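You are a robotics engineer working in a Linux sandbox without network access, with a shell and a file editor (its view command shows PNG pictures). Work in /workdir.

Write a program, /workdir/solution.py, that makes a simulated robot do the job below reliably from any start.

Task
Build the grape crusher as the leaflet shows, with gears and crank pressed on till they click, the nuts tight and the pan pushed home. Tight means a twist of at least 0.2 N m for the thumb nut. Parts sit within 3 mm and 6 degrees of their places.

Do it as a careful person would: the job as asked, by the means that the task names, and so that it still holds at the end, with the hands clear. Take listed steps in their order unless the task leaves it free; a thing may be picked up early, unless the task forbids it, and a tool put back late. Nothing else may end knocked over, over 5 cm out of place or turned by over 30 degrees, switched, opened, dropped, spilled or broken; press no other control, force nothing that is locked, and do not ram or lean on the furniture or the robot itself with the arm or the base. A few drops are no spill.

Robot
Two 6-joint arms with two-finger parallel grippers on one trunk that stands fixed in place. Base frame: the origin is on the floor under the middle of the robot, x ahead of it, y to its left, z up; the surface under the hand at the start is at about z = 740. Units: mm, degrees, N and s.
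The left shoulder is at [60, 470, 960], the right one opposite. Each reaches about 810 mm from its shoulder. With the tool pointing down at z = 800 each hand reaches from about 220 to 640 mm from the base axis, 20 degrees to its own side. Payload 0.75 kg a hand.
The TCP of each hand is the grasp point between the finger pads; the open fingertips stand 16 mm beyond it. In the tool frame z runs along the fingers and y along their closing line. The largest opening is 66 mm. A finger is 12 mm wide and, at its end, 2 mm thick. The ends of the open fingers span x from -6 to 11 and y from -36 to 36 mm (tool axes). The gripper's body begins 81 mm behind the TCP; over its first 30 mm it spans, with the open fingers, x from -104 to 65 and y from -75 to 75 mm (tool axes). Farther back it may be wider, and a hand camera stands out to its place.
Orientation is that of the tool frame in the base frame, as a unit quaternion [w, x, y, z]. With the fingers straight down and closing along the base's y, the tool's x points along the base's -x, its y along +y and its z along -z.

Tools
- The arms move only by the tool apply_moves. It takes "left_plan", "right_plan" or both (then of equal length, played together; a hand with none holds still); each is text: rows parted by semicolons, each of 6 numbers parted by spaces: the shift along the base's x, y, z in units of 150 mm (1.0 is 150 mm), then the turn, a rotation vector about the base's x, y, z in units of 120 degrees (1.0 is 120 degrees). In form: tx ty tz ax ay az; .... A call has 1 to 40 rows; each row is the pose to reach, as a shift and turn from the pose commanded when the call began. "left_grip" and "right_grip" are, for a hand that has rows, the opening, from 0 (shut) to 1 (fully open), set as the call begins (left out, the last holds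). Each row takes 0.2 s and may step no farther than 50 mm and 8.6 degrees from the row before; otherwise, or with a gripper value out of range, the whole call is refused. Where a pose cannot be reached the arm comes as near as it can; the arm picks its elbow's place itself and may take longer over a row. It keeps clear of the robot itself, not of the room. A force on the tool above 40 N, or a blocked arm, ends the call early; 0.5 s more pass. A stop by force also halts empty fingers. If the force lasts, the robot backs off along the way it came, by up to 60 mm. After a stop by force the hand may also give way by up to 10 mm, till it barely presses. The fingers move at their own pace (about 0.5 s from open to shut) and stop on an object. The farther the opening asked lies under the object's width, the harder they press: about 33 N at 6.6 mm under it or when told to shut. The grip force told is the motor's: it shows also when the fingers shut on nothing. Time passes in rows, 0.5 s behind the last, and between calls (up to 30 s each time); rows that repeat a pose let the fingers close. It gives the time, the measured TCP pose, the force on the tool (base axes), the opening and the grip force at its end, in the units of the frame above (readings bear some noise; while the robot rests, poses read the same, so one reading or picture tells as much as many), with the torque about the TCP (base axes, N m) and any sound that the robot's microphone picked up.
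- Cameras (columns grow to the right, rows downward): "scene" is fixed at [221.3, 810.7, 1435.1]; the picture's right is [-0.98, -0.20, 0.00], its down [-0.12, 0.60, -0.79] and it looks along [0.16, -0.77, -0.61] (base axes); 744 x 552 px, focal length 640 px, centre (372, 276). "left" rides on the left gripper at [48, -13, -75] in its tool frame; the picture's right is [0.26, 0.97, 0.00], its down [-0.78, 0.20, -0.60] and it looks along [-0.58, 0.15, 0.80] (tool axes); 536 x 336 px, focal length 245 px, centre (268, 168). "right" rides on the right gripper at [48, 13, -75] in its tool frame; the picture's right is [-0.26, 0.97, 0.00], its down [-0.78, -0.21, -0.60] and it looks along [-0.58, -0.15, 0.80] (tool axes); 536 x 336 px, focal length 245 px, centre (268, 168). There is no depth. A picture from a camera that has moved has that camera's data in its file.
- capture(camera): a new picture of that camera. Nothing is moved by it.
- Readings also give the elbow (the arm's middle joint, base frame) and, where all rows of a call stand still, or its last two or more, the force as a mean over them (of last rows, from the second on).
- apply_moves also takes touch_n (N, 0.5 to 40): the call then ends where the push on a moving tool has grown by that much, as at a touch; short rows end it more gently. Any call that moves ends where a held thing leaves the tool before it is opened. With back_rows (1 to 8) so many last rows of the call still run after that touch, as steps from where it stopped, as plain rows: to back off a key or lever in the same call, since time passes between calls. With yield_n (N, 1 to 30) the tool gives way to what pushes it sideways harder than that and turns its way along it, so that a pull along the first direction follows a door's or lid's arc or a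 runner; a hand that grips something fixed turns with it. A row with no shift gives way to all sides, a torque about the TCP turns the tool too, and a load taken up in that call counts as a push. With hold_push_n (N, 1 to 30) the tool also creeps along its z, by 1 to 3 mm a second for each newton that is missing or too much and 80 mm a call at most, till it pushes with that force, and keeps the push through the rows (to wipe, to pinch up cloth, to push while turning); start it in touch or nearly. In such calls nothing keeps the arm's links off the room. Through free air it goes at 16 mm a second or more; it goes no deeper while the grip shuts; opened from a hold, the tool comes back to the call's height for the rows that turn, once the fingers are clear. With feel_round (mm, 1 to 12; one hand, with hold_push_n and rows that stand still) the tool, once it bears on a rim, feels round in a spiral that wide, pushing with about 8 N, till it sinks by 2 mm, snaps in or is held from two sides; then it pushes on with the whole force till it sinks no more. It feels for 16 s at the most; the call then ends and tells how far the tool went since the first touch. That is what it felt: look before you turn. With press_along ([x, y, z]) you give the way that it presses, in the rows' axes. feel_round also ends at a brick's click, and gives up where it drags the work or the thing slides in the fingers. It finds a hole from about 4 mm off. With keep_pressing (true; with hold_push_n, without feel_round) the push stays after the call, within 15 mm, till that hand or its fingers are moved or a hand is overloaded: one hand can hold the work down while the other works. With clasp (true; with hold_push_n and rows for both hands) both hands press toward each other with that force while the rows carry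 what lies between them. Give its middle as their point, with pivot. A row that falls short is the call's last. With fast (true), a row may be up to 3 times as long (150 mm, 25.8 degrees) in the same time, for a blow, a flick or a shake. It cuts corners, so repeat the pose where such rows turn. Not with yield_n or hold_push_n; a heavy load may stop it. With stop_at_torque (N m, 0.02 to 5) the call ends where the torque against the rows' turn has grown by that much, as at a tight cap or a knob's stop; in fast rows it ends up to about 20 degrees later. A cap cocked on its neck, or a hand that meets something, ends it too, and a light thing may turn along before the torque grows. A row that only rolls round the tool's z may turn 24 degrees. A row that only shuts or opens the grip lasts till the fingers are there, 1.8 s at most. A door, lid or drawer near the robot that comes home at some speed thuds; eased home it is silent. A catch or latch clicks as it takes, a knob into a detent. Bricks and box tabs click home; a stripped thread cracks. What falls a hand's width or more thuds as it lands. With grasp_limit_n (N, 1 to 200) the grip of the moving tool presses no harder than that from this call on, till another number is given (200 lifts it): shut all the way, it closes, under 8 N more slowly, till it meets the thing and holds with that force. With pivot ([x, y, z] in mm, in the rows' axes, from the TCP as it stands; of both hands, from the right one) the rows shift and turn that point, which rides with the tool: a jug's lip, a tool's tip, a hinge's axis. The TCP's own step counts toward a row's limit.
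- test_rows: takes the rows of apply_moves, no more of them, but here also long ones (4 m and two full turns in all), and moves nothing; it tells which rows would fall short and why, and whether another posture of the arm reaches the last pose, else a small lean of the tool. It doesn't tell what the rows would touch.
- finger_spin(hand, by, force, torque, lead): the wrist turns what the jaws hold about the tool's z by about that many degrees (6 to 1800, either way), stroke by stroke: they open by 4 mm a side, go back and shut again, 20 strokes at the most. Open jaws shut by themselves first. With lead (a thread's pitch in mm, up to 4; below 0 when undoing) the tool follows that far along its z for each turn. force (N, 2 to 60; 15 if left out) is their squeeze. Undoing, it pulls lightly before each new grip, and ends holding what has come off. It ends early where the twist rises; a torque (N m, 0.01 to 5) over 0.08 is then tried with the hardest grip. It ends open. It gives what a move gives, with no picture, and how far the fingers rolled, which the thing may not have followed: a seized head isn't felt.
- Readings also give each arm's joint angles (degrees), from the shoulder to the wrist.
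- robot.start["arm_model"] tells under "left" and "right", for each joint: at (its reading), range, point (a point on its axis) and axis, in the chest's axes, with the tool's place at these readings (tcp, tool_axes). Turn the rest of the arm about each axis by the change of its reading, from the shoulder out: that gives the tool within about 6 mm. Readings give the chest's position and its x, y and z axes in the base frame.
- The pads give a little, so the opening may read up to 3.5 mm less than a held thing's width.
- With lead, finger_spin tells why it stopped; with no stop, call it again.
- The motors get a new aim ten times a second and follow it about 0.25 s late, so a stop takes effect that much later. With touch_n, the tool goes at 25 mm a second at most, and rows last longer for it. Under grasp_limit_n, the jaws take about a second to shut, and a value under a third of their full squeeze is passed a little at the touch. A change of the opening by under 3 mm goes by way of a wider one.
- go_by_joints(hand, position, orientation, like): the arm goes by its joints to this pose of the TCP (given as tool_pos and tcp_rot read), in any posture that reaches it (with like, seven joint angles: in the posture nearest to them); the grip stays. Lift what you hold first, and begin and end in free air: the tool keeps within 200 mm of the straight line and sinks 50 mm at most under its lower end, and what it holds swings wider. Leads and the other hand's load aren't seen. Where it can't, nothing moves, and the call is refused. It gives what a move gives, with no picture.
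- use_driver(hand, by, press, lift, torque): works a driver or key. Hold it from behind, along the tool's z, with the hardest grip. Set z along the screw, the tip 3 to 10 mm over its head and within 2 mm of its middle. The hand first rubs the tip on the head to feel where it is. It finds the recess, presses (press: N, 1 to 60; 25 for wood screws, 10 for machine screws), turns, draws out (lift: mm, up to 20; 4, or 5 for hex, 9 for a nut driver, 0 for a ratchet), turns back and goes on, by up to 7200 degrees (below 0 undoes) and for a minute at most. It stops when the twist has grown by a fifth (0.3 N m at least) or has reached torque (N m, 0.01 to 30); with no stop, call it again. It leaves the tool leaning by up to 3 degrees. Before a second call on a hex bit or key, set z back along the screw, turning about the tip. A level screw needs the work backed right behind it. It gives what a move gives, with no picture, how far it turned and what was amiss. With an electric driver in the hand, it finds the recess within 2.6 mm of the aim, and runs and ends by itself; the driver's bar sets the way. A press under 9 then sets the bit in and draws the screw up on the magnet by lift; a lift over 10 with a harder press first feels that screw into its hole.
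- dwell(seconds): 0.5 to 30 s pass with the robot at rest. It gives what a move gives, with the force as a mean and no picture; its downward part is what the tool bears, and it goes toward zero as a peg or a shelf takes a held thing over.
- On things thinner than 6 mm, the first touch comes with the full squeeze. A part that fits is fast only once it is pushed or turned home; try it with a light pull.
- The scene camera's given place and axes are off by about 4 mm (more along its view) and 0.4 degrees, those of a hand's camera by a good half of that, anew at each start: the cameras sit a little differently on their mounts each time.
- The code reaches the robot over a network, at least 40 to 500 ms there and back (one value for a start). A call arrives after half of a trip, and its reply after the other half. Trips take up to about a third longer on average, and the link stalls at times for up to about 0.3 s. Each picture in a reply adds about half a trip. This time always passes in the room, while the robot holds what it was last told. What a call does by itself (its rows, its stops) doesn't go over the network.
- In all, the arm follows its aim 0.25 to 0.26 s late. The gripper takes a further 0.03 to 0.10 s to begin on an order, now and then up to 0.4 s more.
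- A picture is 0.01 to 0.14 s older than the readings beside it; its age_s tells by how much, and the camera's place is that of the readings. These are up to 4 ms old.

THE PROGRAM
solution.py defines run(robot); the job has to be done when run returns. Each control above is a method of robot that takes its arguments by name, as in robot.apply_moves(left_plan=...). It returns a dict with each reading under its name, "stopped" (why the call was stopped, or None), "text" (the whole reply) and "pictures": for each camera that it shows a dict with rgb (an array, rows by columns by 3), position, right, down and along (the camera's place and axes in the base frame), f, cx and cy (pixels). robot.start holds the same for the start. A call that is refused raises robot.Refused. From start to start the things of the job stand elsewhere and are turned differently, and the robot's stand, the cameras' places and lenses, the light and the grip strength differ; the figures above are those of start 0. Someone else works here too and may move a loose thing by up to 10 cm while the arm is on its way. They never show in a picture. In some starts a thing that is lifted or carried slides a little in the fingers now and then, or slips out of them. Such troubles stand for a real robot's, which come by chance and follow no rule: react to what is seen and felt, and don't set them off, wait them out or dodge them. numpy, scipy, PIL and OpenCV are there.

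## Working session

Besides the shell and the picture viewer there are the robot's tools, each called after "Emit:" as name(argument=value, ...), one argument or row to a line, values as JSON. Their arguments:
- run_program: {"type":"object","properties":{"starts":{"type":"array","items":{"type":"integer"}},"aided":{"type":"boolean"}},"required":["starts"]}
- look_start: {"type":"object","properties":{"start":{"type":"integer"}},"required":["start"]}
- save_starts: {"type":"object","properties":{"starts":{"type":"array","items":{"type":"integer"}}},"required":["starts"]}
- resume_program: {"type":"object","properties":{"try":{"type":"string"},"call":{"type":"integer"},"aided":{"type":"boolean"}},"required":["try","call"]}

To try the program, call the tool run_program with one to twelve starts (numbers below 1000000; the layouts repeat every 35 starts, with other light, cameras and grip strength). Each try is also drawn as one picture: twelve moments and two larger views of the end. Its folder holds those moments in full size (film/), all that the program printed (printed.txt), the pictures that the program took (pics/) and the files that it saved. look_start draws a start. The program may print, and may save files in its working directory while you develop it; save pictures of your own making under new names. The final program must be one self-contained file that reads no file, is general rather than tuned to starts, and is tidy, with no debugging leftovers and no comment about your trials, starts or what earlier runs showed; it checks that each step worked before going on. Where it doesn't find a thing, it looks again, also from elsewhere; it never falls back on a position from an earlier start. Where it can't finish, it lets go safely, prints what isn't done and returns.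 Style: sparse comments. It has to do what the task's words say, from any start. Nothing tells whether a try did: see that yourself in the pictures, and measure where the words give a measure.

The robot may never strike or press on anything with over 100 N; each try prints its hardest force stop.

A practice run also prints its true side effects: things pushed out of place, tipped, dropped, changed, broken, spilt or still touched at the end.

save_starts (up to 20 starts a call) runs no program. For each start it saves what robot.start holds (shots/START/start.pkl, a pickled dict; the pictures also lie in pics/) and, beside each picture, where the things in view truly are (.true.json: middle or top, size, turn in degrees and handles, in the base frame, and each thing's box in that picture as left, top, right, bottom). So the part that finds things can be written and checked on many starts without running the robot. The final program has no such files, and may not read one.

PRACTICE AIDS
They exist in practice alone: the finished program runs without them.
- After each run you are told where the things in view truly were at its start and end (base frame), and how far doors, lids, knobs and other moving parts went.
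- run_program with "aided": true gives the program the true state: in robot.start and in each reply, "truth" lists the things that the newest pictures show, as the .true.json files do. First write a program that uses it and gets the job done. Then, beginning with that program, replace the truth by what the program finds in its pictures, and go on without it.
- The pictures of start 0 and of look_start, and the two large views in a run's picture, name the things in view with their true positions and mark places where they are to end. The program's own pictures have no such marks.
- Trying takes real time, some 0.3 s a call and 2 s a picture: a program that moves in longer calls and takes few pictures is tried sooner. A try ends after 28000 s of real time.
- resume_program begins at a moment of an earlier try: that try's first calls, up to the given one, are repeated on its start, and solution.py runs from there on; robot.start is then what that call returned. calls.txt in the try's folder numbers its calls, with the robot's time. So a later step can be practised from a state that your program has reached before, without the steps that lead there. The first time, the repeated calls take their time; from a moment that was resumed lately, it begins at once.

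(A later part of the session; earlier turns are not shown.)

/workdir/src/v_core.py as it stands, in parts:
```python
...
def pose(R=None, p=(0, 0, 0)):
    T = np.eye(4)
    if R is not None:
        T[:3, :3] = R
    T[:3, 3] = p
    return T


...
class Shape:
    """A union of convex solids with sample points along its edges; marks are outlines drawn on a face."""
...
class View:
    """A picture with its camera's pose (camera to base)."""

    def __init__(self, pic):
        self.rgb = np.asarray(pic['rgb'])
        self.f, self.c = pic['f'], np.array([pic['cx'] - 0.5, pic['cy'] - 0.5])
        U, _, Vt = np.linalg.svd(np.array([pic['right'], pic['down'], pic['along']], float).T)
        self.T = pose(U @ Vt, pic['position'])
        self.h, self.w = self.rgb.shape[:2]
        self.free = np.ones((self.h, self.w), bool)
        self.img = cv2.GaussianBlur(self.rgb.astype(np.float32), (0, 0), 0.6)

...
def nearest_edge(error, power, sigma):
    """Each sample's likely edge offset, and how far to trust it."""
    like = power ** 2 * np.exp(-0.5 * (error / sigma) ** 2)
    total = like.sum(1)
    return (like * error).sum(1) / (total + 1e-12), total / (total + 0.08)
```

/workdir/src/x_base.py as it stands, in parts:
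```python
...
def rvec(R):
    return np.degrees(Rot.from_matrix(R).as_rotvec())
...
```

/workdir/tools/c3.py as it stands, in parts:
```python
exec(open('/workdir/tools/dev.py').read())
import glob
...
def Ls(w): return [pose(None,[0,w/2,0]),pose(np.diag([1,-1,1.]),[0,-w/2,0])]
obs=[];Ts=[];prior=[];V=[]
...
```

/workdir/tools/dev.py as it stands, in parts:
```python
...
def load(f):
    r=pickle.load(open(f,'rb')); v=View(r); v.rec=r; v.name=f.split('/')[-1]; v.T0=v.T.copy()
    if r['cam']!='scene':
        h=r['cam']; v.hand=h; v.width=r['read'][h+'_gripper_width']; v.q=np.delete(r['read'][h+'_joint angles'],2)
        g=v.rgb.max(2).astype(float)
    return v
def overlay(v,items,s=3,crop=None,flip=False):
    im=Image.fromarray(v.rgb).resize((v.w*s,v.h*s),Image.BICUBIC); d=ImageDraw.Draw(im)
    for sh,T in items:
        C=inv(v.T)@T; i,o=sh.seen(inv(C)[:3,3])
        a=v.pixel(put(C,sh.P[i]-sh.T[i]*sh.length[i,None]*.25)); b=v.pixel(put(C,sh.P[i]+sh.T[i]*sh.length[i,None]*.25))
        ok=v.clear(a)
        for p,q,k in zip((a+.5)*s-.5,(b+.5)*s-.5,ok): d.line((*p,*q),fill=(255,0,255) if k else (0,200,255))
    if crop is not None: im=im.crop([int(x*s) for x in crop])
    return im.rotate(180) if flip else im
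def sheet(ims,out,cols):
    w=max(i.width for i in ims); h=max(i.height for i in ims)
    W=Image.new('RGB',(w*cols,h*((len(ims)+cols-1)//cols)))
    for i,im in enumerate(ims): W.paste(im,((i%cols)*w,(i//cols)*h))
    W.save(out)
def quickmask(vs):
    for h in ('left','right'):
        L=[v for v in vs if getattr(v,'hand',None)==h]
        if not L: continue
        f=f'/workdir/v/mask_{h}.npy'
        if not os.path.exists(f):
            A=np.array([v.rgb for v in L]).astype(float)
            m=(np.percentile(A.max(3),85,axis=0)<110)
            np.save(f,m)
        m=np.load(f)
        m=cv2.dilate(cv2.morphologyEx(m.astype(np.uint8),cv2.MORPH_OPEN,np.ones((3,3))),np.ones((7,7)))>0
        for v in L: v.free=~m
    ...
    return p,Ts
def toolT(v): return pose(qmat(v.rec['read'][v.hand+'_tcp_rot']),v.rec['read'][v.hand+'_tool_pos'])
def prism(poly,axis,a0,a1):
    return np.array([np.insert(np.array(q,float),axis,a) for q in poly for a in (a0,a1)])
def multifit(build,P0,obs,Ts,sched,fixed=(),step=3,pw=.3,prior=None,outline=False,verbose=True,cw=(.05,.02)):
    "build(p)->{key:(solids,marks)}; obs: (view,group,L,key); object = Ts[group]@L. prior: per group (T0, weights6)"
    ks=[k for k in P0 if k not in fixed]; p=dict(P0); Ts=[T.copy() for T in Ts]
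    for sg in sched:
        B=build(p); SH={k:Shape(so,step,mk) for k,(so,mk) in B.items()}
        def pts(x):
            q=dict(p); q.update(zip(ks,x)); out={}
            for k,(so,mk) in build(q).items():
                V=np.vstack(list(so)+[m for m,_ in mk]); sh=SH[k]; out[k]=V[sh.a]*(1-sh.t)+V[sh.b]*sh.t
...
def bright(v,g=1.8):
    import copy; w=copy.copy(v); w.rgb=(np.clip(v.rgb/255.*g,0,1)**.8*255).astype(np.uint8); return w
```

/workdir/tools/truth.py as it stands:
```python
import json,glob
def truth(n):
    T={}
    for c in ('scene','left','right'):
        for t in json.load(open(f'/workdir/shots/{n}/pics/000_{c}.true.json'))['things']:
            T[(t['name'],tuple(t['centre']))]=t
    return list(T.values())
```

View /workdir/v/a.png

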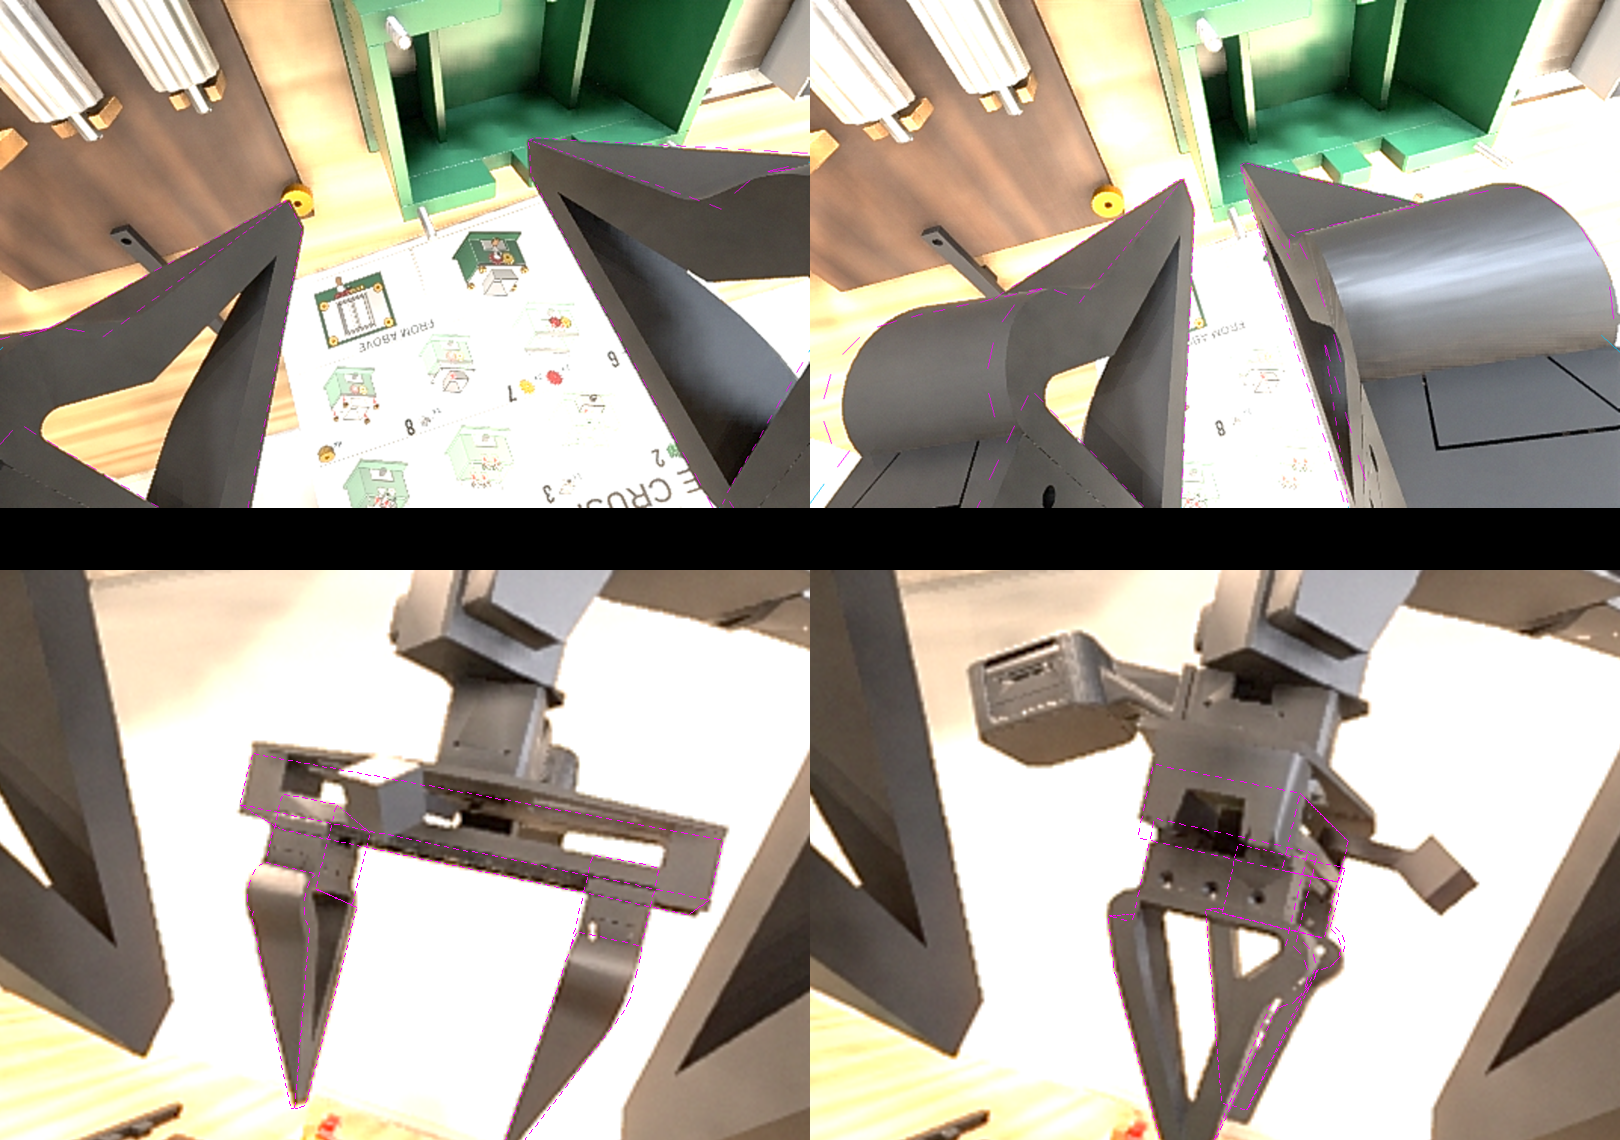

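```bash
cd /workdir && cat > tools/c4.py <<'E'
__name__='x'; exec(open('/workdir/tools/c3.py').read())
quickmask(O)
def build(p):
    g=lambda s:[p[k] for k in s.split()]
    xa,xb,zt,t,y0,sl,sb_,ka,kb,zk,yo,yk,xk,lx,lz,lr,yl=g('xa xb zt t y0 sl sb ka kb zk yo yk xk lx lz lr yl')
    tip=[(x,y,zt) for x in (xa,xb) for y in (y0,y0+t)]
    f=lambda z:(zt-z)/70
    blade=np.array(tip+[(xa+ka*f(-54),y0+sl,-54),(xb-kb*f(-54),y0+sb_,-54),(xk,yk,zk),(xb-kb*f(zk)+1,yk,zk),(xa+ka*f(-54),yo,-54),(xb-kb*f(-54),yo,-54)])
    a=np.radians(np.arange(0,360,20)+10)
    lug=np.array([(lx+lr*np.cos(b),y,lz+lr*np.sin(b)) for b in a for y in (p['yli']+sl*(f(lz+lr*np.sin(b))-1),yl)])
    root=box(p['rx0'],p['rx1'],p['ry0'],p['ry1'],-81,-54)
    return {'f':([blade,lug,root],[]),'b':([box(p['bx0'],p['bx1'],-p['by'],p['by'],p['bz0'],p['bz1'])],[])}
P0=dict(xa=8.4,xb=-1.5,zt=15.7,t=1.5,y0=-.2,sl=6.8,sb=6.8,ka=14,kb=24.6,zk=-40,yo=23,yk=23,xk=19,lx=19.5,lz=-50.3,lr=8.4,yl=23,yli=6.8,rx0=-19,rx1=20.6,ry0=6.5,ry1=23,bx0=-17,bx1=18,by=73,bz0=-95,bz1=-75)
p,Ts=multifit(build,P0,obs,Ts,(8,6,5,4,3,2,1.5,1,1),fixed='bx0 bx1 by bz0 bz1 rx0'.split(),step=2,prior=prior,outline=True)
n0=len(Ts)
for v in O:
    sh=v.T[:3,:3]@[-10.5,-9,0]
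    Ts.append(pose(None,sh)@v.Tt); prior.append(None); v.weight=1.5
    for L in Ls(66.2): obs.append((v,len(Ts)-1,L,'f'))
    obs.append((v,len(Ts)-1,np.eye(4),'b'))
p,Ts=multifit(build,p,obs,Ts,(5,4,3,3,2,2,1.5,1,1,1,1,1,.8,.8,.7,.7,.7,.7),step=2,prior=prior,outline=True)
B=build(p); sf=Shape(B['f'][0],3); sb=Shape(B['b'][0],3)
E=np.array([np.r_[rvec(e[:3,:3]),e[:3,3]] for e in (inv(pr[2])@T@pr[2] for T,pr in zip(Ts[:n0],prior))]); print(E.mean(0),E.std(0)); print(E[:6])
print(B['f'][0][0])
pickle.dump((p,Ts),open('v/finger.pkl','wb'))
ims=[overlay(bright(v),[(sf,Ts[j]@L) for L in Ls(v.width)],2).resize((810,508)) for v,j in (V[5],V[8],V[9],V[21])]
sheet(ims,'v/a.png',2)
E
time python tools/c4.py
```

```text
{'xa': 8.12, 'xb': -1.73, 'zt': 15.54, 't': 1.62, 'y0': -0.09, 'sl': 5.29, 'sb': 6.97, 'ka': 14.2, 'kb': 25.16, 'zk': -39.32, 'yo': 23.0, 'yk': 24.83, 'xk': 19.33, 'lx': 18.41, 'lz': -50.44, 'lr': 8.66, 'yl': 25.53, 'yli': 6.28, 'rx0': -19.0, 'rx1': 22.18, 'ry0': 7.62, 'ry1': 20.84, 'bx0': -17.0, 'bx1': 18.0, 'by': 73.0, 'bz0': -95.0, 'bz1': -75.0} [0.89 0.76 0.78 0.78 0.8  0.75 0.74 0.73 0.62 0.31 0.83 0.86 0.81 0.85 0.82 0.83 0.74 0.79 0.62 0.44 0.76 0.82 0.74 0.8 ] 0.8291142545996223
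{'xa': 8.36, 'xb': -1.54, 'zt': 15.99, 't': 1.28, 'y0': -0.12, 'sl': 5.99, 'sb': 7.11, 'ka': 13.39, 'kb': 25.41, 'zk': -36.52, 'yo': 24.83, 'yk': 23.89, 'xk': 18.98, 'lx': 18.83, 'lz': -49.69, 'lr': 8.25, 'yl': 25.58, 'yli': 6.62, 'rx0': -17.89, 'rx1': 19.17, 'ry0': 7.28, 'ry1': 25.68, 'bx0': -16.53, 'bx1': 16.24, 'by': 73.29, 'bz0': -96.72, 'bz1': -72.87} [0.88 0.73 0.75 0.74 0.77 0.73 0.68 0.72 0.55 0.19 0.8  0.85 0.83 0.81 0.79 0.79 0.71 0.77 0.63 0.29 0.78 0.79 0.75 0.74] 0.7884977298481047
[-0.01 -0.    0.01 -0.1   0.42 -0.67] [0.08 0.11 0.13 1.2  1.34 2.34]
[[-0.08  0.39 -0.03 -0.64  0.64 -4.  ]
 [-0.23  0.2  -0.06  1.12 -1.18  1.16]
 [-0.08  0.06 -0.06  0.59  3.11 -0.37]
 [-0.15  0.29 -0.29 -2.73 -0.32  1.62]
 [ 0.12 -0.04  0.05  1.7  -2.65  1.55]
 [ 0.08  0.01 -0.06 -2.92  1.46  0.31]]
[[  8.36  -0.12  15.99]
 [  8.36   1.17  15.99]
 [ -1.54  -0.12  15.99]
 [ -1.54   1.17  15.99]
 [ 21.75   5.87 -54.  ]
 [-26.95   7.   -54.  ]
 [ 18.98  23.89 -36.52]
 [-19.61  23.89 -36.52]
 [ 21.75  24.83 -54.  ]
 [-26.95  24.83 -54.  ]]
real	0m10.222s
user	0m10.083s
sys	0m0.319s
```

View /workdir/v/a.png

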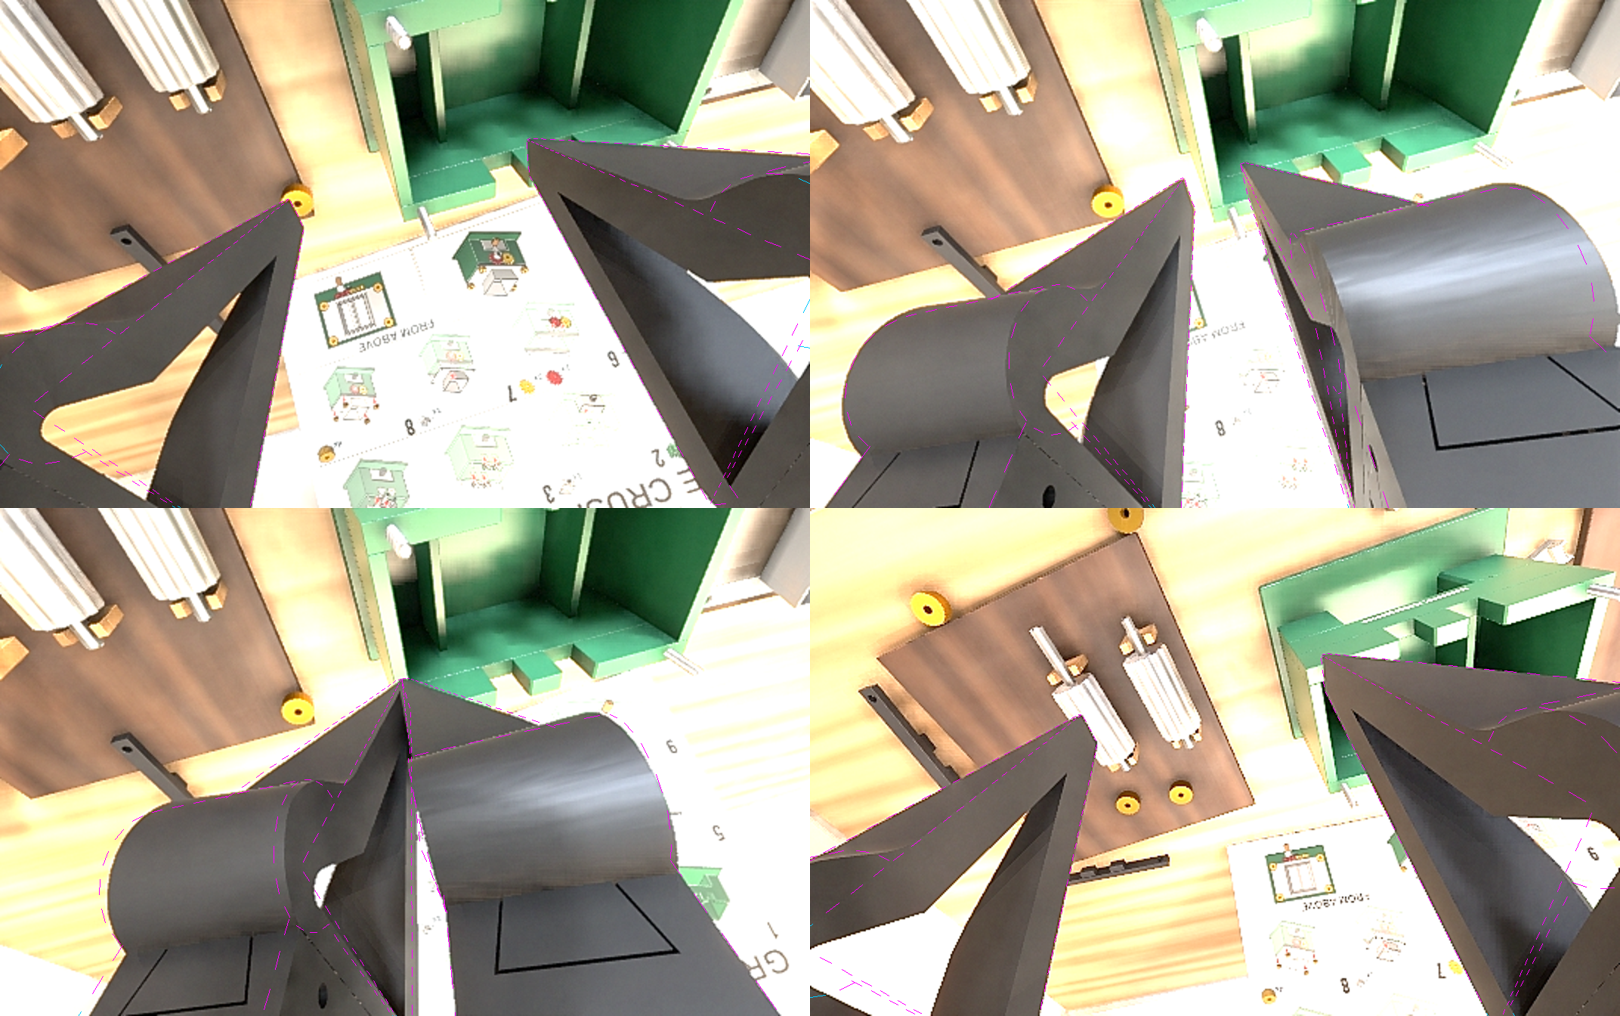

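```bash
cd /workdir
python - <<'E'
import sys; sys.path.insert(0,'/workdir/tools')
from truth import truth
import numpy as np
print(truth(0)[0])
for n in range(35):
    T=truth(n); g=lambda s:[t for t in T if t['name']==s]
    f=lambda s:' '.join('(%d %d %d|%d)'%(*t['centre'],t.get('yaw_deg',t.get('yaw',0))) for t in g(s))
    print(n,'S',f('short shaft roller'),'L',f('long shaft roller'),'G',f('gear'),'C',f('crank'),'F',f('crusher frame'))
E
python - <<'E'
import pickle
r=pickle.load(open('/workdir/runs/006_start0/rol00.pkl','rb'))
for t in r['truth']:
    if 'board' in t['name'] or 'frame' in t['name'] or 'leaf' in t['name']: print(t)
r=pickle.load(open('/workdir/runs/006_start0/Lcrank00.pkl','rb'))
for t in r['truth']:
    if 'board' in t['name'] or 'crank' in t['name']: print(t)
E
```

```text
{'name': 'mash pan', 'centre': [348.0, 315.0, 773.0], 'size': [89.0, 124.0, 44.0], 'yaw': 81.0, 'tilt': 0, 'foot_top_z': [751.0, 795.0]}
0 S (434 -255 776|-86) L (428 -326 776|-86) G (490 -388 795|-86) (494 -452 795|-86) C (366 153 798|-90) F 
1 S (468 -344 776|-92) L (456 -413 776|-92) G (512 -481 795|-92) (510 -545 795|-92) C (382 52 798|-90) F 
2 S (404 -244 776|-90) L (394 -314 776|-90) G (452 -380 795|-90) (452 -444 795|-90) C (357 156 798|-91) F 
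3 S (449 -205 776|-90) L (439 -275 776|-90) G (498 -341 795|-90) (498 -405 795|-90) C (416 203 798|-90) F 
4 S (451 -275 776|-82) L (451 -346 776|-82) G (517 -404 795|-82) (526 -467 795|-82) C (445 170 798|-85) F 
5 S (455 -294 776|-90) L (445 -364 776|-90) G (503 -430 795|-90) (503 -494 795|-90) C (407 135 798|-94) F 
6 S (455 -294 776|-90) L (445 -364 776|-90) G (503 -430 795|-90) (503 -494 795|-90) C (450 104 798|-86) F 
7 S (454 -294 776|-90) L (444 -364 776|-90) G (502 -430 795|-90) (503 -494 795|-90) C (459 125 798|-84) F 
8 S (455 -194 776|-90) L (444 -264 776|-90) G (502 -330 795|-90) (502 -394 795|-90) C (434 175 798|-88) F 
9 S (454 -194 776|-90) L (444 -264 776|-90) G (502 -330 795|-90) (502 -394 795|-90) C (413 254 798|-97) F 
10 S (455 -244 776|-90) L (444 -314 776|-90) G (502 -380 795|-90) (502 -444 795|-90) C (413 124 798|-86) F 
11 S (505 -244 776|-90) L (495 -314 776|-90) G (553 -380 795|-90) (553 -444 795|-90) C (508 159 798|-85) F 
12 S (469 -211 776|-88) L (461 -282 776|-88) G (521 -346 795|-88) (523 -410 795|-88) C (434 210 798|-89) F 
13 S (487 -243 776|-91) L (476 -313 776|-91) G (532 -380 795|-91) (530 -444 795|-91) C (426 184 798|-97) F 
14 S (467 -220 776|-91) L (456 -289 776|-91) G (513 -356 795|-91) (512 -420 795|-91) C (410 192 798|-89) F 
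15 S (518 -282 776|-87) L (512 -353 776|-87) G (574 -416 795|-87) (577 -479 795|-87) C (460 97 798|-93) F 
16 S (455 -144 776|-90) L (445 -214 776|-90) G (503 -280 795|-90) (503 -344 795|-90) C (439 218 798|-82) F 
17 S (454 -194 776|-90) L (444 -264 776|-90) G (503 -330 795|-90) (503 -394 795|-90) C (416 203 798|-90) F 
18 S (405 -244 776|-90) L (394 -314 776|-90) G (453 -380 795|-90) (453 -444 795|-90) C (343 168 798|-90) F 
19 S (448 -196 776|-91) L (437 -266 776|-91) G (494 -333 795|-91) (493 -397 795|-91) C (433 246 798|-93) F 
20 S (442 -232 776|-82) L (441 -303 776|-82) G (508 -360 795|-82) (517 -423 795|-82) C (382 240 798|-99) F 
21 S (451 -188 776|-91) L (439 -258 776|-91) G (495 -325 795|-91) (494 -389 795|-91) C (389 196 798|-91) F 
22 S (405 -144 776|-90) L (394 -214 776|-90) G (453 -280 795|-90) (452 -344 795|-90) C (401 270 798|-83) F 
23 S (463 -224 776|-91) L (452 -293 776|-91) G (509 -360 795|-91) (508 -424 795|-91) C (384 171 798|-92) F 
24 S (441 -156 776|-83) L (440 -227 776|-83) G (506 -285 795|-83) (514 -349 795|-83) C (411 296 798|-97) F 
25 S (458 -152 776|-89) L (449 -222 776|-89) G (509 -287 795|-89) (510 -351 795|-89) C (380 305 798|-98) F 
26 S (459 -137 776|-90) L (449 -207 776|-90) G (507 -273 795|-90) (507 -337 795|-90) C (398 248 798|-99) F 
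27 S (495 -191 776|-97) L (477 -260 776|-97) G (526 -332 795|-97) (518 -396 795|-97) C (435 227 798|-97) F 
28 S (405 -144 776|-90) L (395 -214 776|-90) G (453 -280 795|-90) (453 -344 795|-90) C (335 268 798|-98) F 
29 S (455 -294 776|-90) L (445 -364 776|-90) G (503 -430 795|-90) (503 -494 795|-90) C (393 133 798|-96) F 
30 S (410 -232 776|-90) L (400 -302 776|-90) G (458 -368 795|-90) (459 -432 795|-90) C (366 153 798|-90) F 
31 S (405 -244 776|-90) L (395 -314 776|-90) G (453 -380 795|-90) (453 -444 795|-90) C (366 153 798|-90) F 
32 S (463 -193 776|-85) L (460 -264 776|-85) G (524 -324 795|-85) (529 -388 795|-85) C (416 203 798|-90) F 
33 S (455 -244 776|-90) L (445 -314 776|-90) G (503 -380 795|-90) (503 -444 795|-90) C (429 145 798|-90) F 
34 S (402 -350 776|-91) L (391 -420 776|-91) G (448 -486 795|-91) (448 -550 795|-91) C (347 70 798|-98) F 
{'name': 'crank', 'centre': [366.0, 153.0, 798.0], 'size': [31.0, 64.0, 44.0], 'yaw': -90.0, 'tilt': 90, 'foot_top_z': [763.0, 833.0]}
```

```bash
cd /workdir && mkdir -p old && cp src/v_core.py src/x_base.py old/ && cat > src/a_geom.py <<'E'
"""Builds the grape crusher with two arms, guided by edge models of its parts in the hand cameras."""
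import itertools
import math

import cv2
import numpy as np
from scipy.spatial import ConvexHull
from scipy.spatial.transform import Rotation

TABLE, BOARD = 740.0, 751.0
X, Y, Z = np.eye(3)


class Trouble(Exception):
    """A step did not work."""


# ---------------------------------------------------------------- geometry (mm, degrees)

def unit(v):
    v = np.asarray(v, float)
    return v / np.maximum(np.linalg.norm(v, axis=-1, keepdims=True), 1e-12)


def norm(v):
    return float(np.linalg.norm(v))


def angle(a, b):
    return math.degrees(math.acos(np.clip(unit(a) @ unit(b), -1, 1)))


def rot(axis, deg):
    x, y, z = axis
    c, s = math.cos(math.radians(deg)), math.sin(math.radians(deg))
    d = 1 - c
    return np.array([[c + x * x * d, x * y * d - z * s, x * z * d + y * s],
                     [x * y * d + z * s, c + y * y * d, y * z * d - x * s],
                     [x * z * d - y * s, y * z * d + x * s, c + z * z * d]])


def rmat(v):
    return rot(unit(v), norm(v))


def rvec(R):
    return np.degrees(Rotation.from_matrix(R).as_rotvec())


def onto(a, b):
    """The least rotation that takes direction a to b."""
    axis = np.cross(a, b)
    if norm(axis) < 1e-9:
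        axis = np.cross(a, X if abs(a[0]) < 0.9 else Y)
    return rot(unit(axis), angle(a, b))


def pose(R=None, p=(0, 0, 0)):
    T = np.eye(4)
    if R is not None:
        T[:3, :3] = R
    T[:3, 3] = p
    return T


def at(*p):
    return pose(None, p)


def inv(T):
    return pose(T[:3, :3].T, -T[:3, :3].T @ T[:3, 3])


def put(T, P):
    return np.asarray(P, float) @ T[:3, :3].T + T[:3, 3]


def shifted(T, d):
    return pose(T[:3, :3], T[:3, 3] + d)


def moved(T, d):
    """T turned by d[:3] about its own origin and shifted by d[3:], in base axes."""
    return pose(rmat(d[:3]) @ T[:3, :3], T[:3, 3] + d[3:])


def gap(T, T0):
    return np.r_[rvec(T[:3, :3] @ T0[:3, :3].T), T[:3, 3] - T0[:3, 3]]


def about(point, R):
    return pose(R, point - R @ point)


def spread(turn, shift, R=np.eye(3)):
    """A pose covariance from standard deviations about and along the axes of R."""
    B = np.kron(np.eye(2), R)
    return B @ np.diag(np.r_[np.ones(3) * turn, np.ones(3) * shift] ** 2) @ B.T


def box(x0, x1, y0, y1, z0, z1):
    return np.array([[x, y, z] for x in (x0, x1) for y in (y0, y1) for z in (z0, z1)], float)


def prism(outline, axis, a0, a1):
    return np.array([np.insert(np.array(q, float), axis, a) for q in outline for a in (a0, a1)])


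def ring(axis, c, r, n=24):
    a = np.arange(n) * 2 * np.pi / n
    P = np.zeros((n, 3))
    P[:, (axis + 1) % 3], P[:, (axis + 2) % 3] = r * np.cos(a), r * np.sin(a)
    return P + c


def cyl(axis, c, r, a0, a1, n=24):
    e = np.eye(3)[axis]
    return np.vstack([ring(axis, c + a0 * e, r, n), ring(axis, c + a1 * e, r, n)])


class Shape:
    """A union of convex solids with sample points along its edges; marks are outlines drawn on a face."""

    def __init__(self, solids, step, marks=()):
        self.solids = solids
        self.V = np.vstack(list(solids) + [m for m, _ in marks])
        planes, edges, base = [], [], 0
        for k, S in enumerate(solids):
            hull = ConvexHull(S)
            eq = hull.equations
            planes.append(eq[np.unique(np.round(eq, 4) + 0.0, axis=0, return_index=True)[1]])
            for i, tri in enumerate(hull.simplices):
                for j, o in enumerate(hull.neighbors[i]):
                    if o > i and eq[i, :3] @ eq[o, :3] < 0.9995:
                        a, b = np.delete(tri, j) + base
                        edges.append((a, b, eq[i, :3], eq[o, :3], k))
            base += len(S)
        for M, n in marks:
            edges += [(base + i, base + (i + 1) % len(M), n, n, -1) for i in range(len(M))]
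            base += len(M)
        self.first = np.cumsum([0] + [len(p) for p in planes[:-1]])
        self.planes = np.vstack(planes)
        rows = []
        for a, b, n1, n2, k in edges:
            length = norm(self.V[a] - self.V[b])
            m = max(1, round(length / step))
            rows += [(a, b, (i + 0.5) / m, k, length / m, *n1, *n2) for i in range(m)]
        rows = np.array(rows)
        a, b, t = rows[:, 0].astype(int), rows[:, 1].astype(int), rows[:, 2:3]
        P, n1, n2 = self.V[a] * (1 - t) + self.V[b] * t, rows[:, 5:8], rows[:, 8:11]
        cos = (n1 * n2).sum(1, keepdims=True)
        out = [self.depth(P + 0.1 * d) > 0 for d in (unit(n1 * cos - n2) + 0.3 * n1, unit(n2 * cos - n1) + 0.3 * n2, n1 + n2)]
        mark, convex, hollow = rows[:, 3] < 0, out[0] & out[1] & out[2], (out[0] ^ out[1]) & ~out[2]
        keep = mark | convex | hollow
        self.a, self.b, self.t = a[keep], b[keep], t[keep]
        self.P, self.n1, self.n2 = P[keep], n1[keep], n2[keep]
        self.T = unit(self.V[self.b] - self.V[self.a])
        self.part, self.length = rows[keep, 3].astype(int), rows[keep, 4]
        self.round = ((cos[:, 0] > 0.85) & ~mark)[keep]
        self.hollow = (hollow & ~mark)[keep]
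        self.low, self.high = self.V.min(0), self.V.max(0)
        self.mid = (self.low + self.high) / 2
        self.radius = np.linalg.norm(self.V - self.mid, axis=1).max()

    def depth(self, P):
        """Roughly the distance of each point from the shape, below zero inside."""
        return np.maximum.reduceat(P @ self.planes[:, :3].T + self.planes[:, 3], self.first, axis=1).min(1)

    def hides(self, eye, P, grow=-0.05):
        d0 = self.planes[:, :3] @ eye + self.planes[:, 3] - grow
        rate = (P - eye) @ self.planes[:, :3].T
        rate[np.abs(rate) < 1e-9] = -1e-9
        t = -d0 / rate
        enter = np.maximum.reduceat(np.where(rate < 0, t, 0.0), self.first, axis=1)
        leave = np.minimum.reduceat(np.where(rate > 0, t, 1.0), self.first, axis=1)
        return (enter < leave).any(1)

    def seen(self, eye):
        """Indices of the edge samples in sight from eye, and which of them lie on an outline."""
        f1, f2 = (((eye - self.P) * n).sum(1) > 0 for n in (self.n1, self.n2))
        i = np.flatnonzero(np.where(self.round, f1 ^ f2, f1 | f2))
        i = i[~self.hides(eye, self.P[i])]
        return i, (f1 ^ f2)[i] & ~self.hollow[i]
E
cat > src/c_kin.py <<'E'


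# ---------------------------------------------------------------- the arms' geometry

SIDE = {'left': -1, 'right': 1}
LIMITS = np.array([[-175, 175], [-104, 70], [2, 178], [-175, 175], [-105, 126], [-175, 175.0]])
DOWN = np.diag([-1.0, 1.0, -1.0])
UPPER, FORE, HAND = np.array([60, 0, 300.0]), 300.0, 200.0


def shoulder(h):
    return np.array([60, -470 * SIDE[h], 960.0])


def chain(h, q):
    """The tool's pose, and each joint's axis and a point on it."""
    s = SIDE[h]
    A = rot(Z, s * q[0]) @ rot(Y, q[1])
    B = A @ rot(Y, q[2])
    C = B @ rot(Z, s * q[3])
    R = C @ rot(Y, q[4]) @ rot(Z, s * q[5])
    base = shoulder(h)
    elbow = base + A @ UPPER
    wrist = elbow + B[:, 2] * FORE
    axes = np.array([s * Z, A[:, 1], A[:, 1], s * B[:, 2], C[:, 1], s * R[:, 2]])
    return pose(R, wrist + R[:, 2] * HAND), axes, np.array([base, base, elbow, wrist, wrist, wrist])


def fk(h, q):
    return chain(h, q)[0]


def jacobian(h, q):
    T, axes, points = chain(h, q)
    return np.hstack([axes, np.cross(axes, T[:3, 3] - points) * math.pi / 180]).T


def ik(h, T, reach=600.0, margin=3.0):
    """All joint angles that reach T with the elbow up and the wrist within reach of the shoulder."""
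    s, R = SIDE[h], T[:3, :3]
    w = T[:3, 3] - R[:, 2] * HAND - shoulder(h)
    d, upper, kink = norm(w), norm(UPPER), math.degrees(math.atan2(UPPER[0], UPPER[2]))
    if not 130 < d < reach:
        return []
    q0 = math.degrees(math.atan2(w[1], w[0]))
    q1 = math.degrees(math.atan2(math.hypot(w[0], w[1]), w[2]) - math.acos((upper ** 2 + d * d - FORE ** 2) / (2 * upper * d))) - kink
    q2 = 180 + kink - math.degrees(math.acos((upper ** 2 + FORE ** 2 - d * d) / (2 * upper * FORE)))
    M = (rot(Z, q0) @ rot(Y, q1 + q2)).T @ R
    found = []
    for k in (1, -1):
        wrist = np.degrees([math.atan2(k * M[1, 2], k * M[0, 2]), k * math.acos(max(-1, min(1, M[2, 2]))), math.atan2(k * M[2, 1], -k * M[2, 0])])
        q = np.array([s * q0, q1, q2, s * wrist[0], wrist[1], s * wrist[2]])
        if (q > LIMITS[:, 0] + margin).all() and (q < LIMITS[:, 1] - margin).all():
            found.append(q)
    return found


def leverage(h, q):
    """Each joint's share of the arm's weight, about 1 with the arm stretched out level."""
    T, axes, points = chain(h, q)
    masses = [(1, (points[1] + points[2]) / 2, 0.8), (2, (points[2] + points[3]) / 2, 0.9), (4, T[:3, 3] - T[:3, 2] * 120, 0.9)]
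    torque = np.zeros(6)
    for last, p, m in masses:
        torque[:last + 1] += m * (np.cross(p - points, -Z) * axes).sum(1)[:last + 1]
    return torque / [1, 1200, 500, 72, 72, 1]
E
cat > src/d_view.py <<'E'


# ---------------------------------------------------------------- pictures

class View:
    """A picture with its camera's pose (camera to base)."""

    def __init__(self, pic):
        self.rgb = np.asarray(pic['rgb'])
        self.f, self.c = pic['f'], np.array([pic['cx'] - 0.5, pic['cy'] - 0.5])
        U, _, Vt = np.linalg.svd(np.array([pic['right'], pic['down'], pic['along']], float).T)
        self.T = pose(U @ Vt, pic['position'])
        self.h, self.w = self.rgb.shape[:2]
        self.free = np.ones((self.h, self.w), bool)
        self.beside = self.free
        self.fingers = []
        self.img = cv2.GaussianBlur(self.rgb.astype(np.float32), (0, 0), 0.6)
        self.maps = {}

    @property
    def eye(self):
        return self.T[:3, 3]

    def pixel(self, Q):
        return Q[..., :2] / np.maximum(Q[..., 2:], 1.0) * self.f + self.c

    def project(self, P):
        return self.pixel(put(inv(self.T), P))

    def rays(self, uv):
        uv = (np.asarray(uv, float) - self.c) / self.f
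        return np.concatenate([uv, np.ones_like(uv[..., :1])], -1) @ self.T[:3, :3].T

    def on_plane(self, uv, z):
        d = self.rays(uv)
        return self.eye + d * ((z - self.eye[2]) / d[..., 2:])

    def clear(self, uv, mask=None):
        u, v = np.rint(uv[..., 0]).astype(int), np.rint(uv[..., 1]).astype(int)
        inside = (u >= 3) & (u < self.w - 3) & (v >= 3) & (v < self.h - 3)
        return inside & (self.free if mask is None else mask)[np.clip(v, 0, self.h - 1), np.clip(u, 0, self.w - 1)]

    def sample(self, uv, img=None):
        uv = np.atleast_2d(uv).astype(np.float32)
        return cv2.remap(self.img if img is None else img, uv[..., 0], uv[..., 1], cv2.INTER_LINEAR, borderMode=cv2.BORDER_REPLICATE)

    def cover(self, things, grow=0):
        """The pixels that these (shape, pose) pairs cover."""
        mask = np.zeros((self.h, self.w), np.uint8)
        for shape, T in things:
            C = inv(self.T) @ T
            for S in shape.solids:
                Q = put(C, S)
                ahead = Q[:, 2] > 5
                if not ahead.any():
                    continue
                A, B = Q[ahead, None], Q[None, ~ahead]
                cut = A + (B - A) * (A[..., 2:] - 5) / (A[..., 2:] - B[..., 2:])
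                uv = np.clip(self.pixel(np.vstack([Q[ahead], cut.reshape(-1, 3)])), -3e4, 3e4)
                cv2.fillConvexPoly(mask, cv2.convexHull(np.rint(uv * 8).astype(np.int32)), 1, shift=3)
        return (cv2.dilate(mask, disc(grow)) if grow else mask) > 0

    def set_fingers(self, tool, width):
        self.fingers = [(FINGER, tool @ L) for L in jaws(width)]
        mask = self.cover(self.fingers).astype(np.uint8)
        self.free = cv2.dilate(mask, disc(3)) == 0
        self.beside = self.free | (cv2.erode(mask, disc(3)) > 0)

    def place(self, T):
        change = T @ inv(self.T)
        self.T, self.fingers = T, [(s, change @ F) for s, F in self.fingers]

    def edge_maps(self, blur):
        """For eight directions, how much more edge there is near each pixel than is usual around it."""
        if blur not in self.maps:
            gx, gy = (cv2.Sobel(self.img, cv2.CV_32F, k, 1 - k, scale=0.2) for k in (1, 0))
            light = np.sqrt(self.img.mean(2) / 200 + 0.15)
            xx, yy, xy = (gx * gx).sum(2), (gy * gy).sum(2), (gx * gy).sum(2)
            size, way = np.sqrt(xx + yy) / light, np.arctan2(2 * xy, xx - yy)
            power = size ** 2 / (size ** 2 + 16.0 ** 2) * (size > 0.75 * cv2.dilate(size, disc(1))) * self.beside
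            maps = []
            for k in range(8):
                e = (power * np.maximum(np.cos(way - k * np.pi / 4), 0) ** 3).astype(np.float32)
                e = cv2.GaussianBlur(cv2.dilate(e, disc(blur)), (0, 0), 0.4 + 0.4 * blur)
                maps.append(e - 0.6 * cv2.GaussianBlur(e, (0, 0), 3 + 3 * blur))
            self.maps[blur] = np.array(maps)
        return self.maps[blur]


def disc(r):
    return cv2.getStructuringElement(cv2.MORPH_ELLIPSE, (2 * r + 1, 2 * r + 1))


def jaws(width):
    return [at(0, width / 2, 0), pose(np.diag([1, -1, 1.0]), [0, -width / 2, 0])]


def find_edges(view, uv, normal, reach, mask=None):
    """Along each normal, the offsets in pixels and the strengths of the three strongest steps in colour."""
    s = np.arange(-reach - 1.5, reach + 1.6, 0.5)
    line = uv[:, None] + normal[:, None] * s[:, None]
    side = normal[:, None, ::-1] * [1, -1]
    strip = sum(view.sample(line + side * k) for k in (-1.2, 0, 1.2)) / 3
    step = np.linalg.norm(strip[:, 3:] - strip[:, :-3], axis=2)
    step /= np.sqrt((strip[:, 3:] + strip[:, :-3]).mean(2) / 200 + 0.15)
    a, b, c = step[:, :-2], step[:, 1:-1], step[:, 2:]
    where = (s[2:-3] + 0.25) + 0.25 * (a - c) / np.minimum(a - 2 * b + c, -1e-6)
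    peak = (b > a) & (b >= c) & view.clear(line[:, 2:-3], mask)
    power = np.where(peak, b * b / (b * b + 14.0 ** 2) * (0.7 + 0.3 * np.minimum(b / 60, 1)), 0)
    best = np.argsort(-power, axis=1)[:, :3]
    return np.clip(np.take_along_axis(where, best, 1), -99, 99), np.take_along_axis(power, best, 1)


def nearest_edge(error, power, sigma):
    """Each sample's likely edge offset, and how far to trust it."""
    like = power ** 2 * np.exp(-0.5 * (error / sigma) ** 2)
    total = like.sum(1)
    return (like * error).sum(1) / (total + 1e-12), total / (total + 0.08)


class Sight:
    """The edge samples of a shape that a view shows."""

    def __init__(self, view, shape, T, others=(), near=False):
        self.view, self.shape = view, shape
        self.mask = view.beside if near else view.free
        i, outline = shape.seen(put(inv(T), view.eye))
        Q = put(inv(view.T) @ T, shape.P[i])
        ok = (Q[:, 2] > 8) & view.clear(view.pixel(Q), self.mask)
        self.whole = max(shape.length[i].sum(), 1e-6)
        for other, U in list(others) + (view.fingers if near else []):
            to, centre = put(T, shape.mid) - view.eye, put(U, other.mid) - view.eye
            miss = centre - to * np.clip(centre @ to / (to @ to), 0, 1)
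            if ok.any() and norm(miss) < shape.radius + other.radius:
                ok[ok] = ~other.hides(put(inv(U), view.eye), put(inv(U) @ T, shape.P[i[ok]]), 0.5 if other is FINGER else -0.6)
        self.i, self.outline = i[ok], outline[ok]
        self.share = shape.length[self.i].sum() / self.whole

    def lines(self, T):
        """Each sample's place in the camera's frame, its pixel, its normal and its length in pixels."""
        C = inv(self.view.T) @ T
        Q = put(C, self.shape.P[self.i])
        uv = self.view.pixel(Q)
        along = (self.view.pixel(Q + 0.1 * self.shape.T[self.i] @ C[:3, :3].T) - uv) * 10
        return Q, uv, unit(along)[:, ::-1] * [1, -1], np.linalg.norm(along, axis=1) * self.shape.length[self.i]

    def terms(self, T, sigma):
        """Normal equations for a change of pose, the share of the edges that are found, and their length in pixels."""
        if len(self.i) < 4:
            return np.zeros((6, 6)), np.zeros(6), 0.0, 0.0
        view = self.view
        Q, uv, n, size = self.lines(T)
        error, trust = nearest_edge(*find_edges(view, uv, n, max(3, round(2.5 * sigma)), self.mask), sigma)
        a = (np.c_[n, -(n * Q[:, :2]).sum(1) / Q[:, 2]] * view.f / Q[:, 2:]) @ view.T[:3, :3].T
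        J = np.hstack([np.cross(self.shape.P[self.i] @ T[:3, :3].T, a) * math.pi / 180, a])
        size = np.minimum(size, 14) * np.where(self.outline, 1, 0.6)
        w = trust * size / (8 * sigma ** 2)
        return J.T @ (J * w[:, None]), J.T @ (w * error), trust @ size / size.sum(), size.sum()

    def best_shift(self, T, radius, blur):
        """The shift in the picture that lays these edges best on the picture's, and its score."""
        if len(self.i) < 8:
            return np.zeros(2), 0.0
        view = self.view
        _, uv, n, size = self.lines(T)
        size = np.minimum(size, 14) * np.where(self.outline, 1, 0.6)
        pick = np.searchsorted(np.cumsum(size), (np.arange(120) + 0.5) / 120 * size.sum())
        k = np.rint(np.arctan2(n[pick, 1], n[pick, 0]) * 8 / np.pi).astype(int) % 8
        steps = np.arange(-(radius // blur), radius // blur + 1) * blur
        u = np.clip(np.rint(uv[pick, 0]).astype(int)[:, None] + steps, 0, view.w - 1)
        v = np.clip(np.rint(uv[pick, 1]).astype(int)[:, None] + steps, 0, view.h - 1)
        score = view.edge_maps(blur)[k[:, None, None], v[:, :, None], u[:, None, :]].mean(0)
        row, col = np.unravel_index(score.argmax(), score.shape)
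        return np.array([steps[col], steps[row]], float), float(score[row, col])


class Fit:
    """A shape's pose fitted to the edges in some views, from a guess with covariance doubt."""

    def __init__(self, shape, views, T, doubt, sigmas=(3, 2, 1.4, 1, 0.8, 0.8), others=(), near=False, prior=None, slack=(0.12, 0.3)):
        prior = T if prior is None else prior
        loose, own = np.linalg.inv(doubt), spread(*slack)
        offsets = np.zeros((len(views), 6))
        for n, sigma in enumerate(sigmas):
            if n % 3 == 0:
                sights = [Sight(v, shape, T, others, near) for v in views]
            terms = [s.terms(moved(T, d), sigma) for s, d in zip(sights, offsets)]
            soft = [np.linalg.inv(np.eye(6) + t[0] @ own) for t in terms]
            pulls = [t[1] + t[0] @ d for t, d in zip(terms, offsets)]
            self.info = sum(S @ t[0] for S, t in zip(soft, terms))
            pull = sum(S @ g for S, g in zip(soft, pulls))
            step = np.linalg.solve(self.info + loose, pull + loose @ gap(prior, T))
            offsets = np.array([own @ S @ (g - t[0] @ step) for S, g, t in zip(soft, pulls, terms)])
            self.pull = pull - self.info @ step
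            T = moved(T, step)
        self.T, self.doubt = T, np.linalg.inv(self.info + loose)
        self.size = sum(t[3] for t in terms)
        self.support = sum(t[2] * t[3] for t in terms) / max(self.size, 1e-6)
        self.share = max(s.share for s in sights)
        self.sights = sights
        d = gap(T, prior)
        self.strain = d @ loose @ d
E
cat > src/b_models.py <<'E'


# ---------------------------------------------------------------- shapes (x away from the robot, y to its left, as built in)

def frame_shape():
    S = [box(-92, 66, -100, 100, 0, 9), box(44, 56, -92, 92, 9, 87), box(-56, -44, -92, 92, 57, 87)]
    for s in (-1, 1):
        for t in (-1, 1):
            S.append(prism([(t * 92, 87), (t * 31.5, 87), (t * 31.5, 112.5), (t * 32.7, 115), (t * 92, 115)], 0, s * 44, s * 56))
            S.append(cyl(2, np.array([s * 50, t * 80, 0]), 2.8, 115, 142, 16))
        S.append(prism([(-10.5, 87), (10.5, 87), (10.5, 112.5), (9.3, 115), (-9.3, 115), (-10.5, 112.5)], 0, s * 44, s * 56))
        S.append(prism([(-56, s * 92), (-56, s * 47.5), (-53, s * 45.5), (-44, s * 45.5), (-44, s * 92)], 2, 9, 57))
        S += [box(-44, 44, s * 92, s * 84, 9, 115), box(-44, 44, s * 45.5, s * 51, 9, 57)]
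    return Shape(S, 4)


def finger_shape():
    blade = [(x, y, 16) for x in (8.36, -1.54) for y in (-0.12, 1.17)]
    blade += [(21.75, 5.87, -54), (-26.95, 7, -54), (18.98, 23.89, -36.52), (-19.61, 23.89, -36.52), (21.75, 24.83, -54), (-26.95, 24.83, -54)]
    return Shape([np.array(blade), cyl(1, np.array([18.8, 0, -49.7]), 8.3, 6.2, 26, 18), box(-18, 19.2, 7.3, 25.7, -81, -54)], 2)


FRAME, FINGER = frame_shape(), finger_shape()
E
cat > tools/dev2.py <<'E'
import pickle,sys,os,glob,time
sys.path.insert(0,'/workdir/tools')
for _f in sorted(glob.glob('/workdir/src/[a-k]_*.py')): exec(compile(open(_f).read(),_f,'exec'))
from PIL import Image, ImageDraw
from scipy.optimize import least_squares
np.set_printoptions(precision=2,suppress=True,linewidth=170)
def qmat(q): return Rotation.from_quat([q[1],q[2],q[3],q[0]]).as_matrix()
def load(f):
    r=pickle.load(open(f,'rb')); v=View(r); v.rec=r; v.name=f.split('/')[-1][:-4]; v.T0=v.T.copy()
    if r['cam']!='scene':
        h=r['cam']; v.hand=h; v.width=r['read'][h+'_gripper_width']; v.q=np.delete(r['read'][h+'_joint angles'],2)
        v.read=pose(qmat(r['read'][h+'_tcp_rot']),r['read'][h+'_tool_pos'])
    return v
_s=open('/workdir/tools/dev.py').read()
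exec(_s[_s.index('def overlay'):_s.index('def quickmask')]); exec(_s[_s.index('def multifit'):])
def crop_at(v,items,P,half,s):
    u,w=np.rint(v.project(P)).astype(int); return overlay(v,items,s,(u-half,w-half,u+half,w+half),v.w==536)
E
cat > tools/c5.py <<'E'
exec(open('/workdir/tools/dev2.py').read())
for h in SIDE:
    M=[inv(v.read)@v.T for v in map(load,sorted(glob.glob('runs/006_start0/*.pkl'))) if getattr(v,'hand',0)==h]
    E=np.array([gap(m,M[0]) for m in M]); print(M[0][:3,3],E.mean(0),E.std(0))
E
python tools/c5.py
```

```text
[ 48.87 -12.19 -74.32] [ 0.09  0.06 -0.01 -0.31 -0.34 -0.13] [0.07 0.06 0.04 0.63 0.65 0.29]
[ 47.91  13.13 -75.97] [-0.12  0.03 -0.02 -0.14 -0.58  0.2 ] [0.05 0.05 0.05 0.27 0.3  0.27]
```

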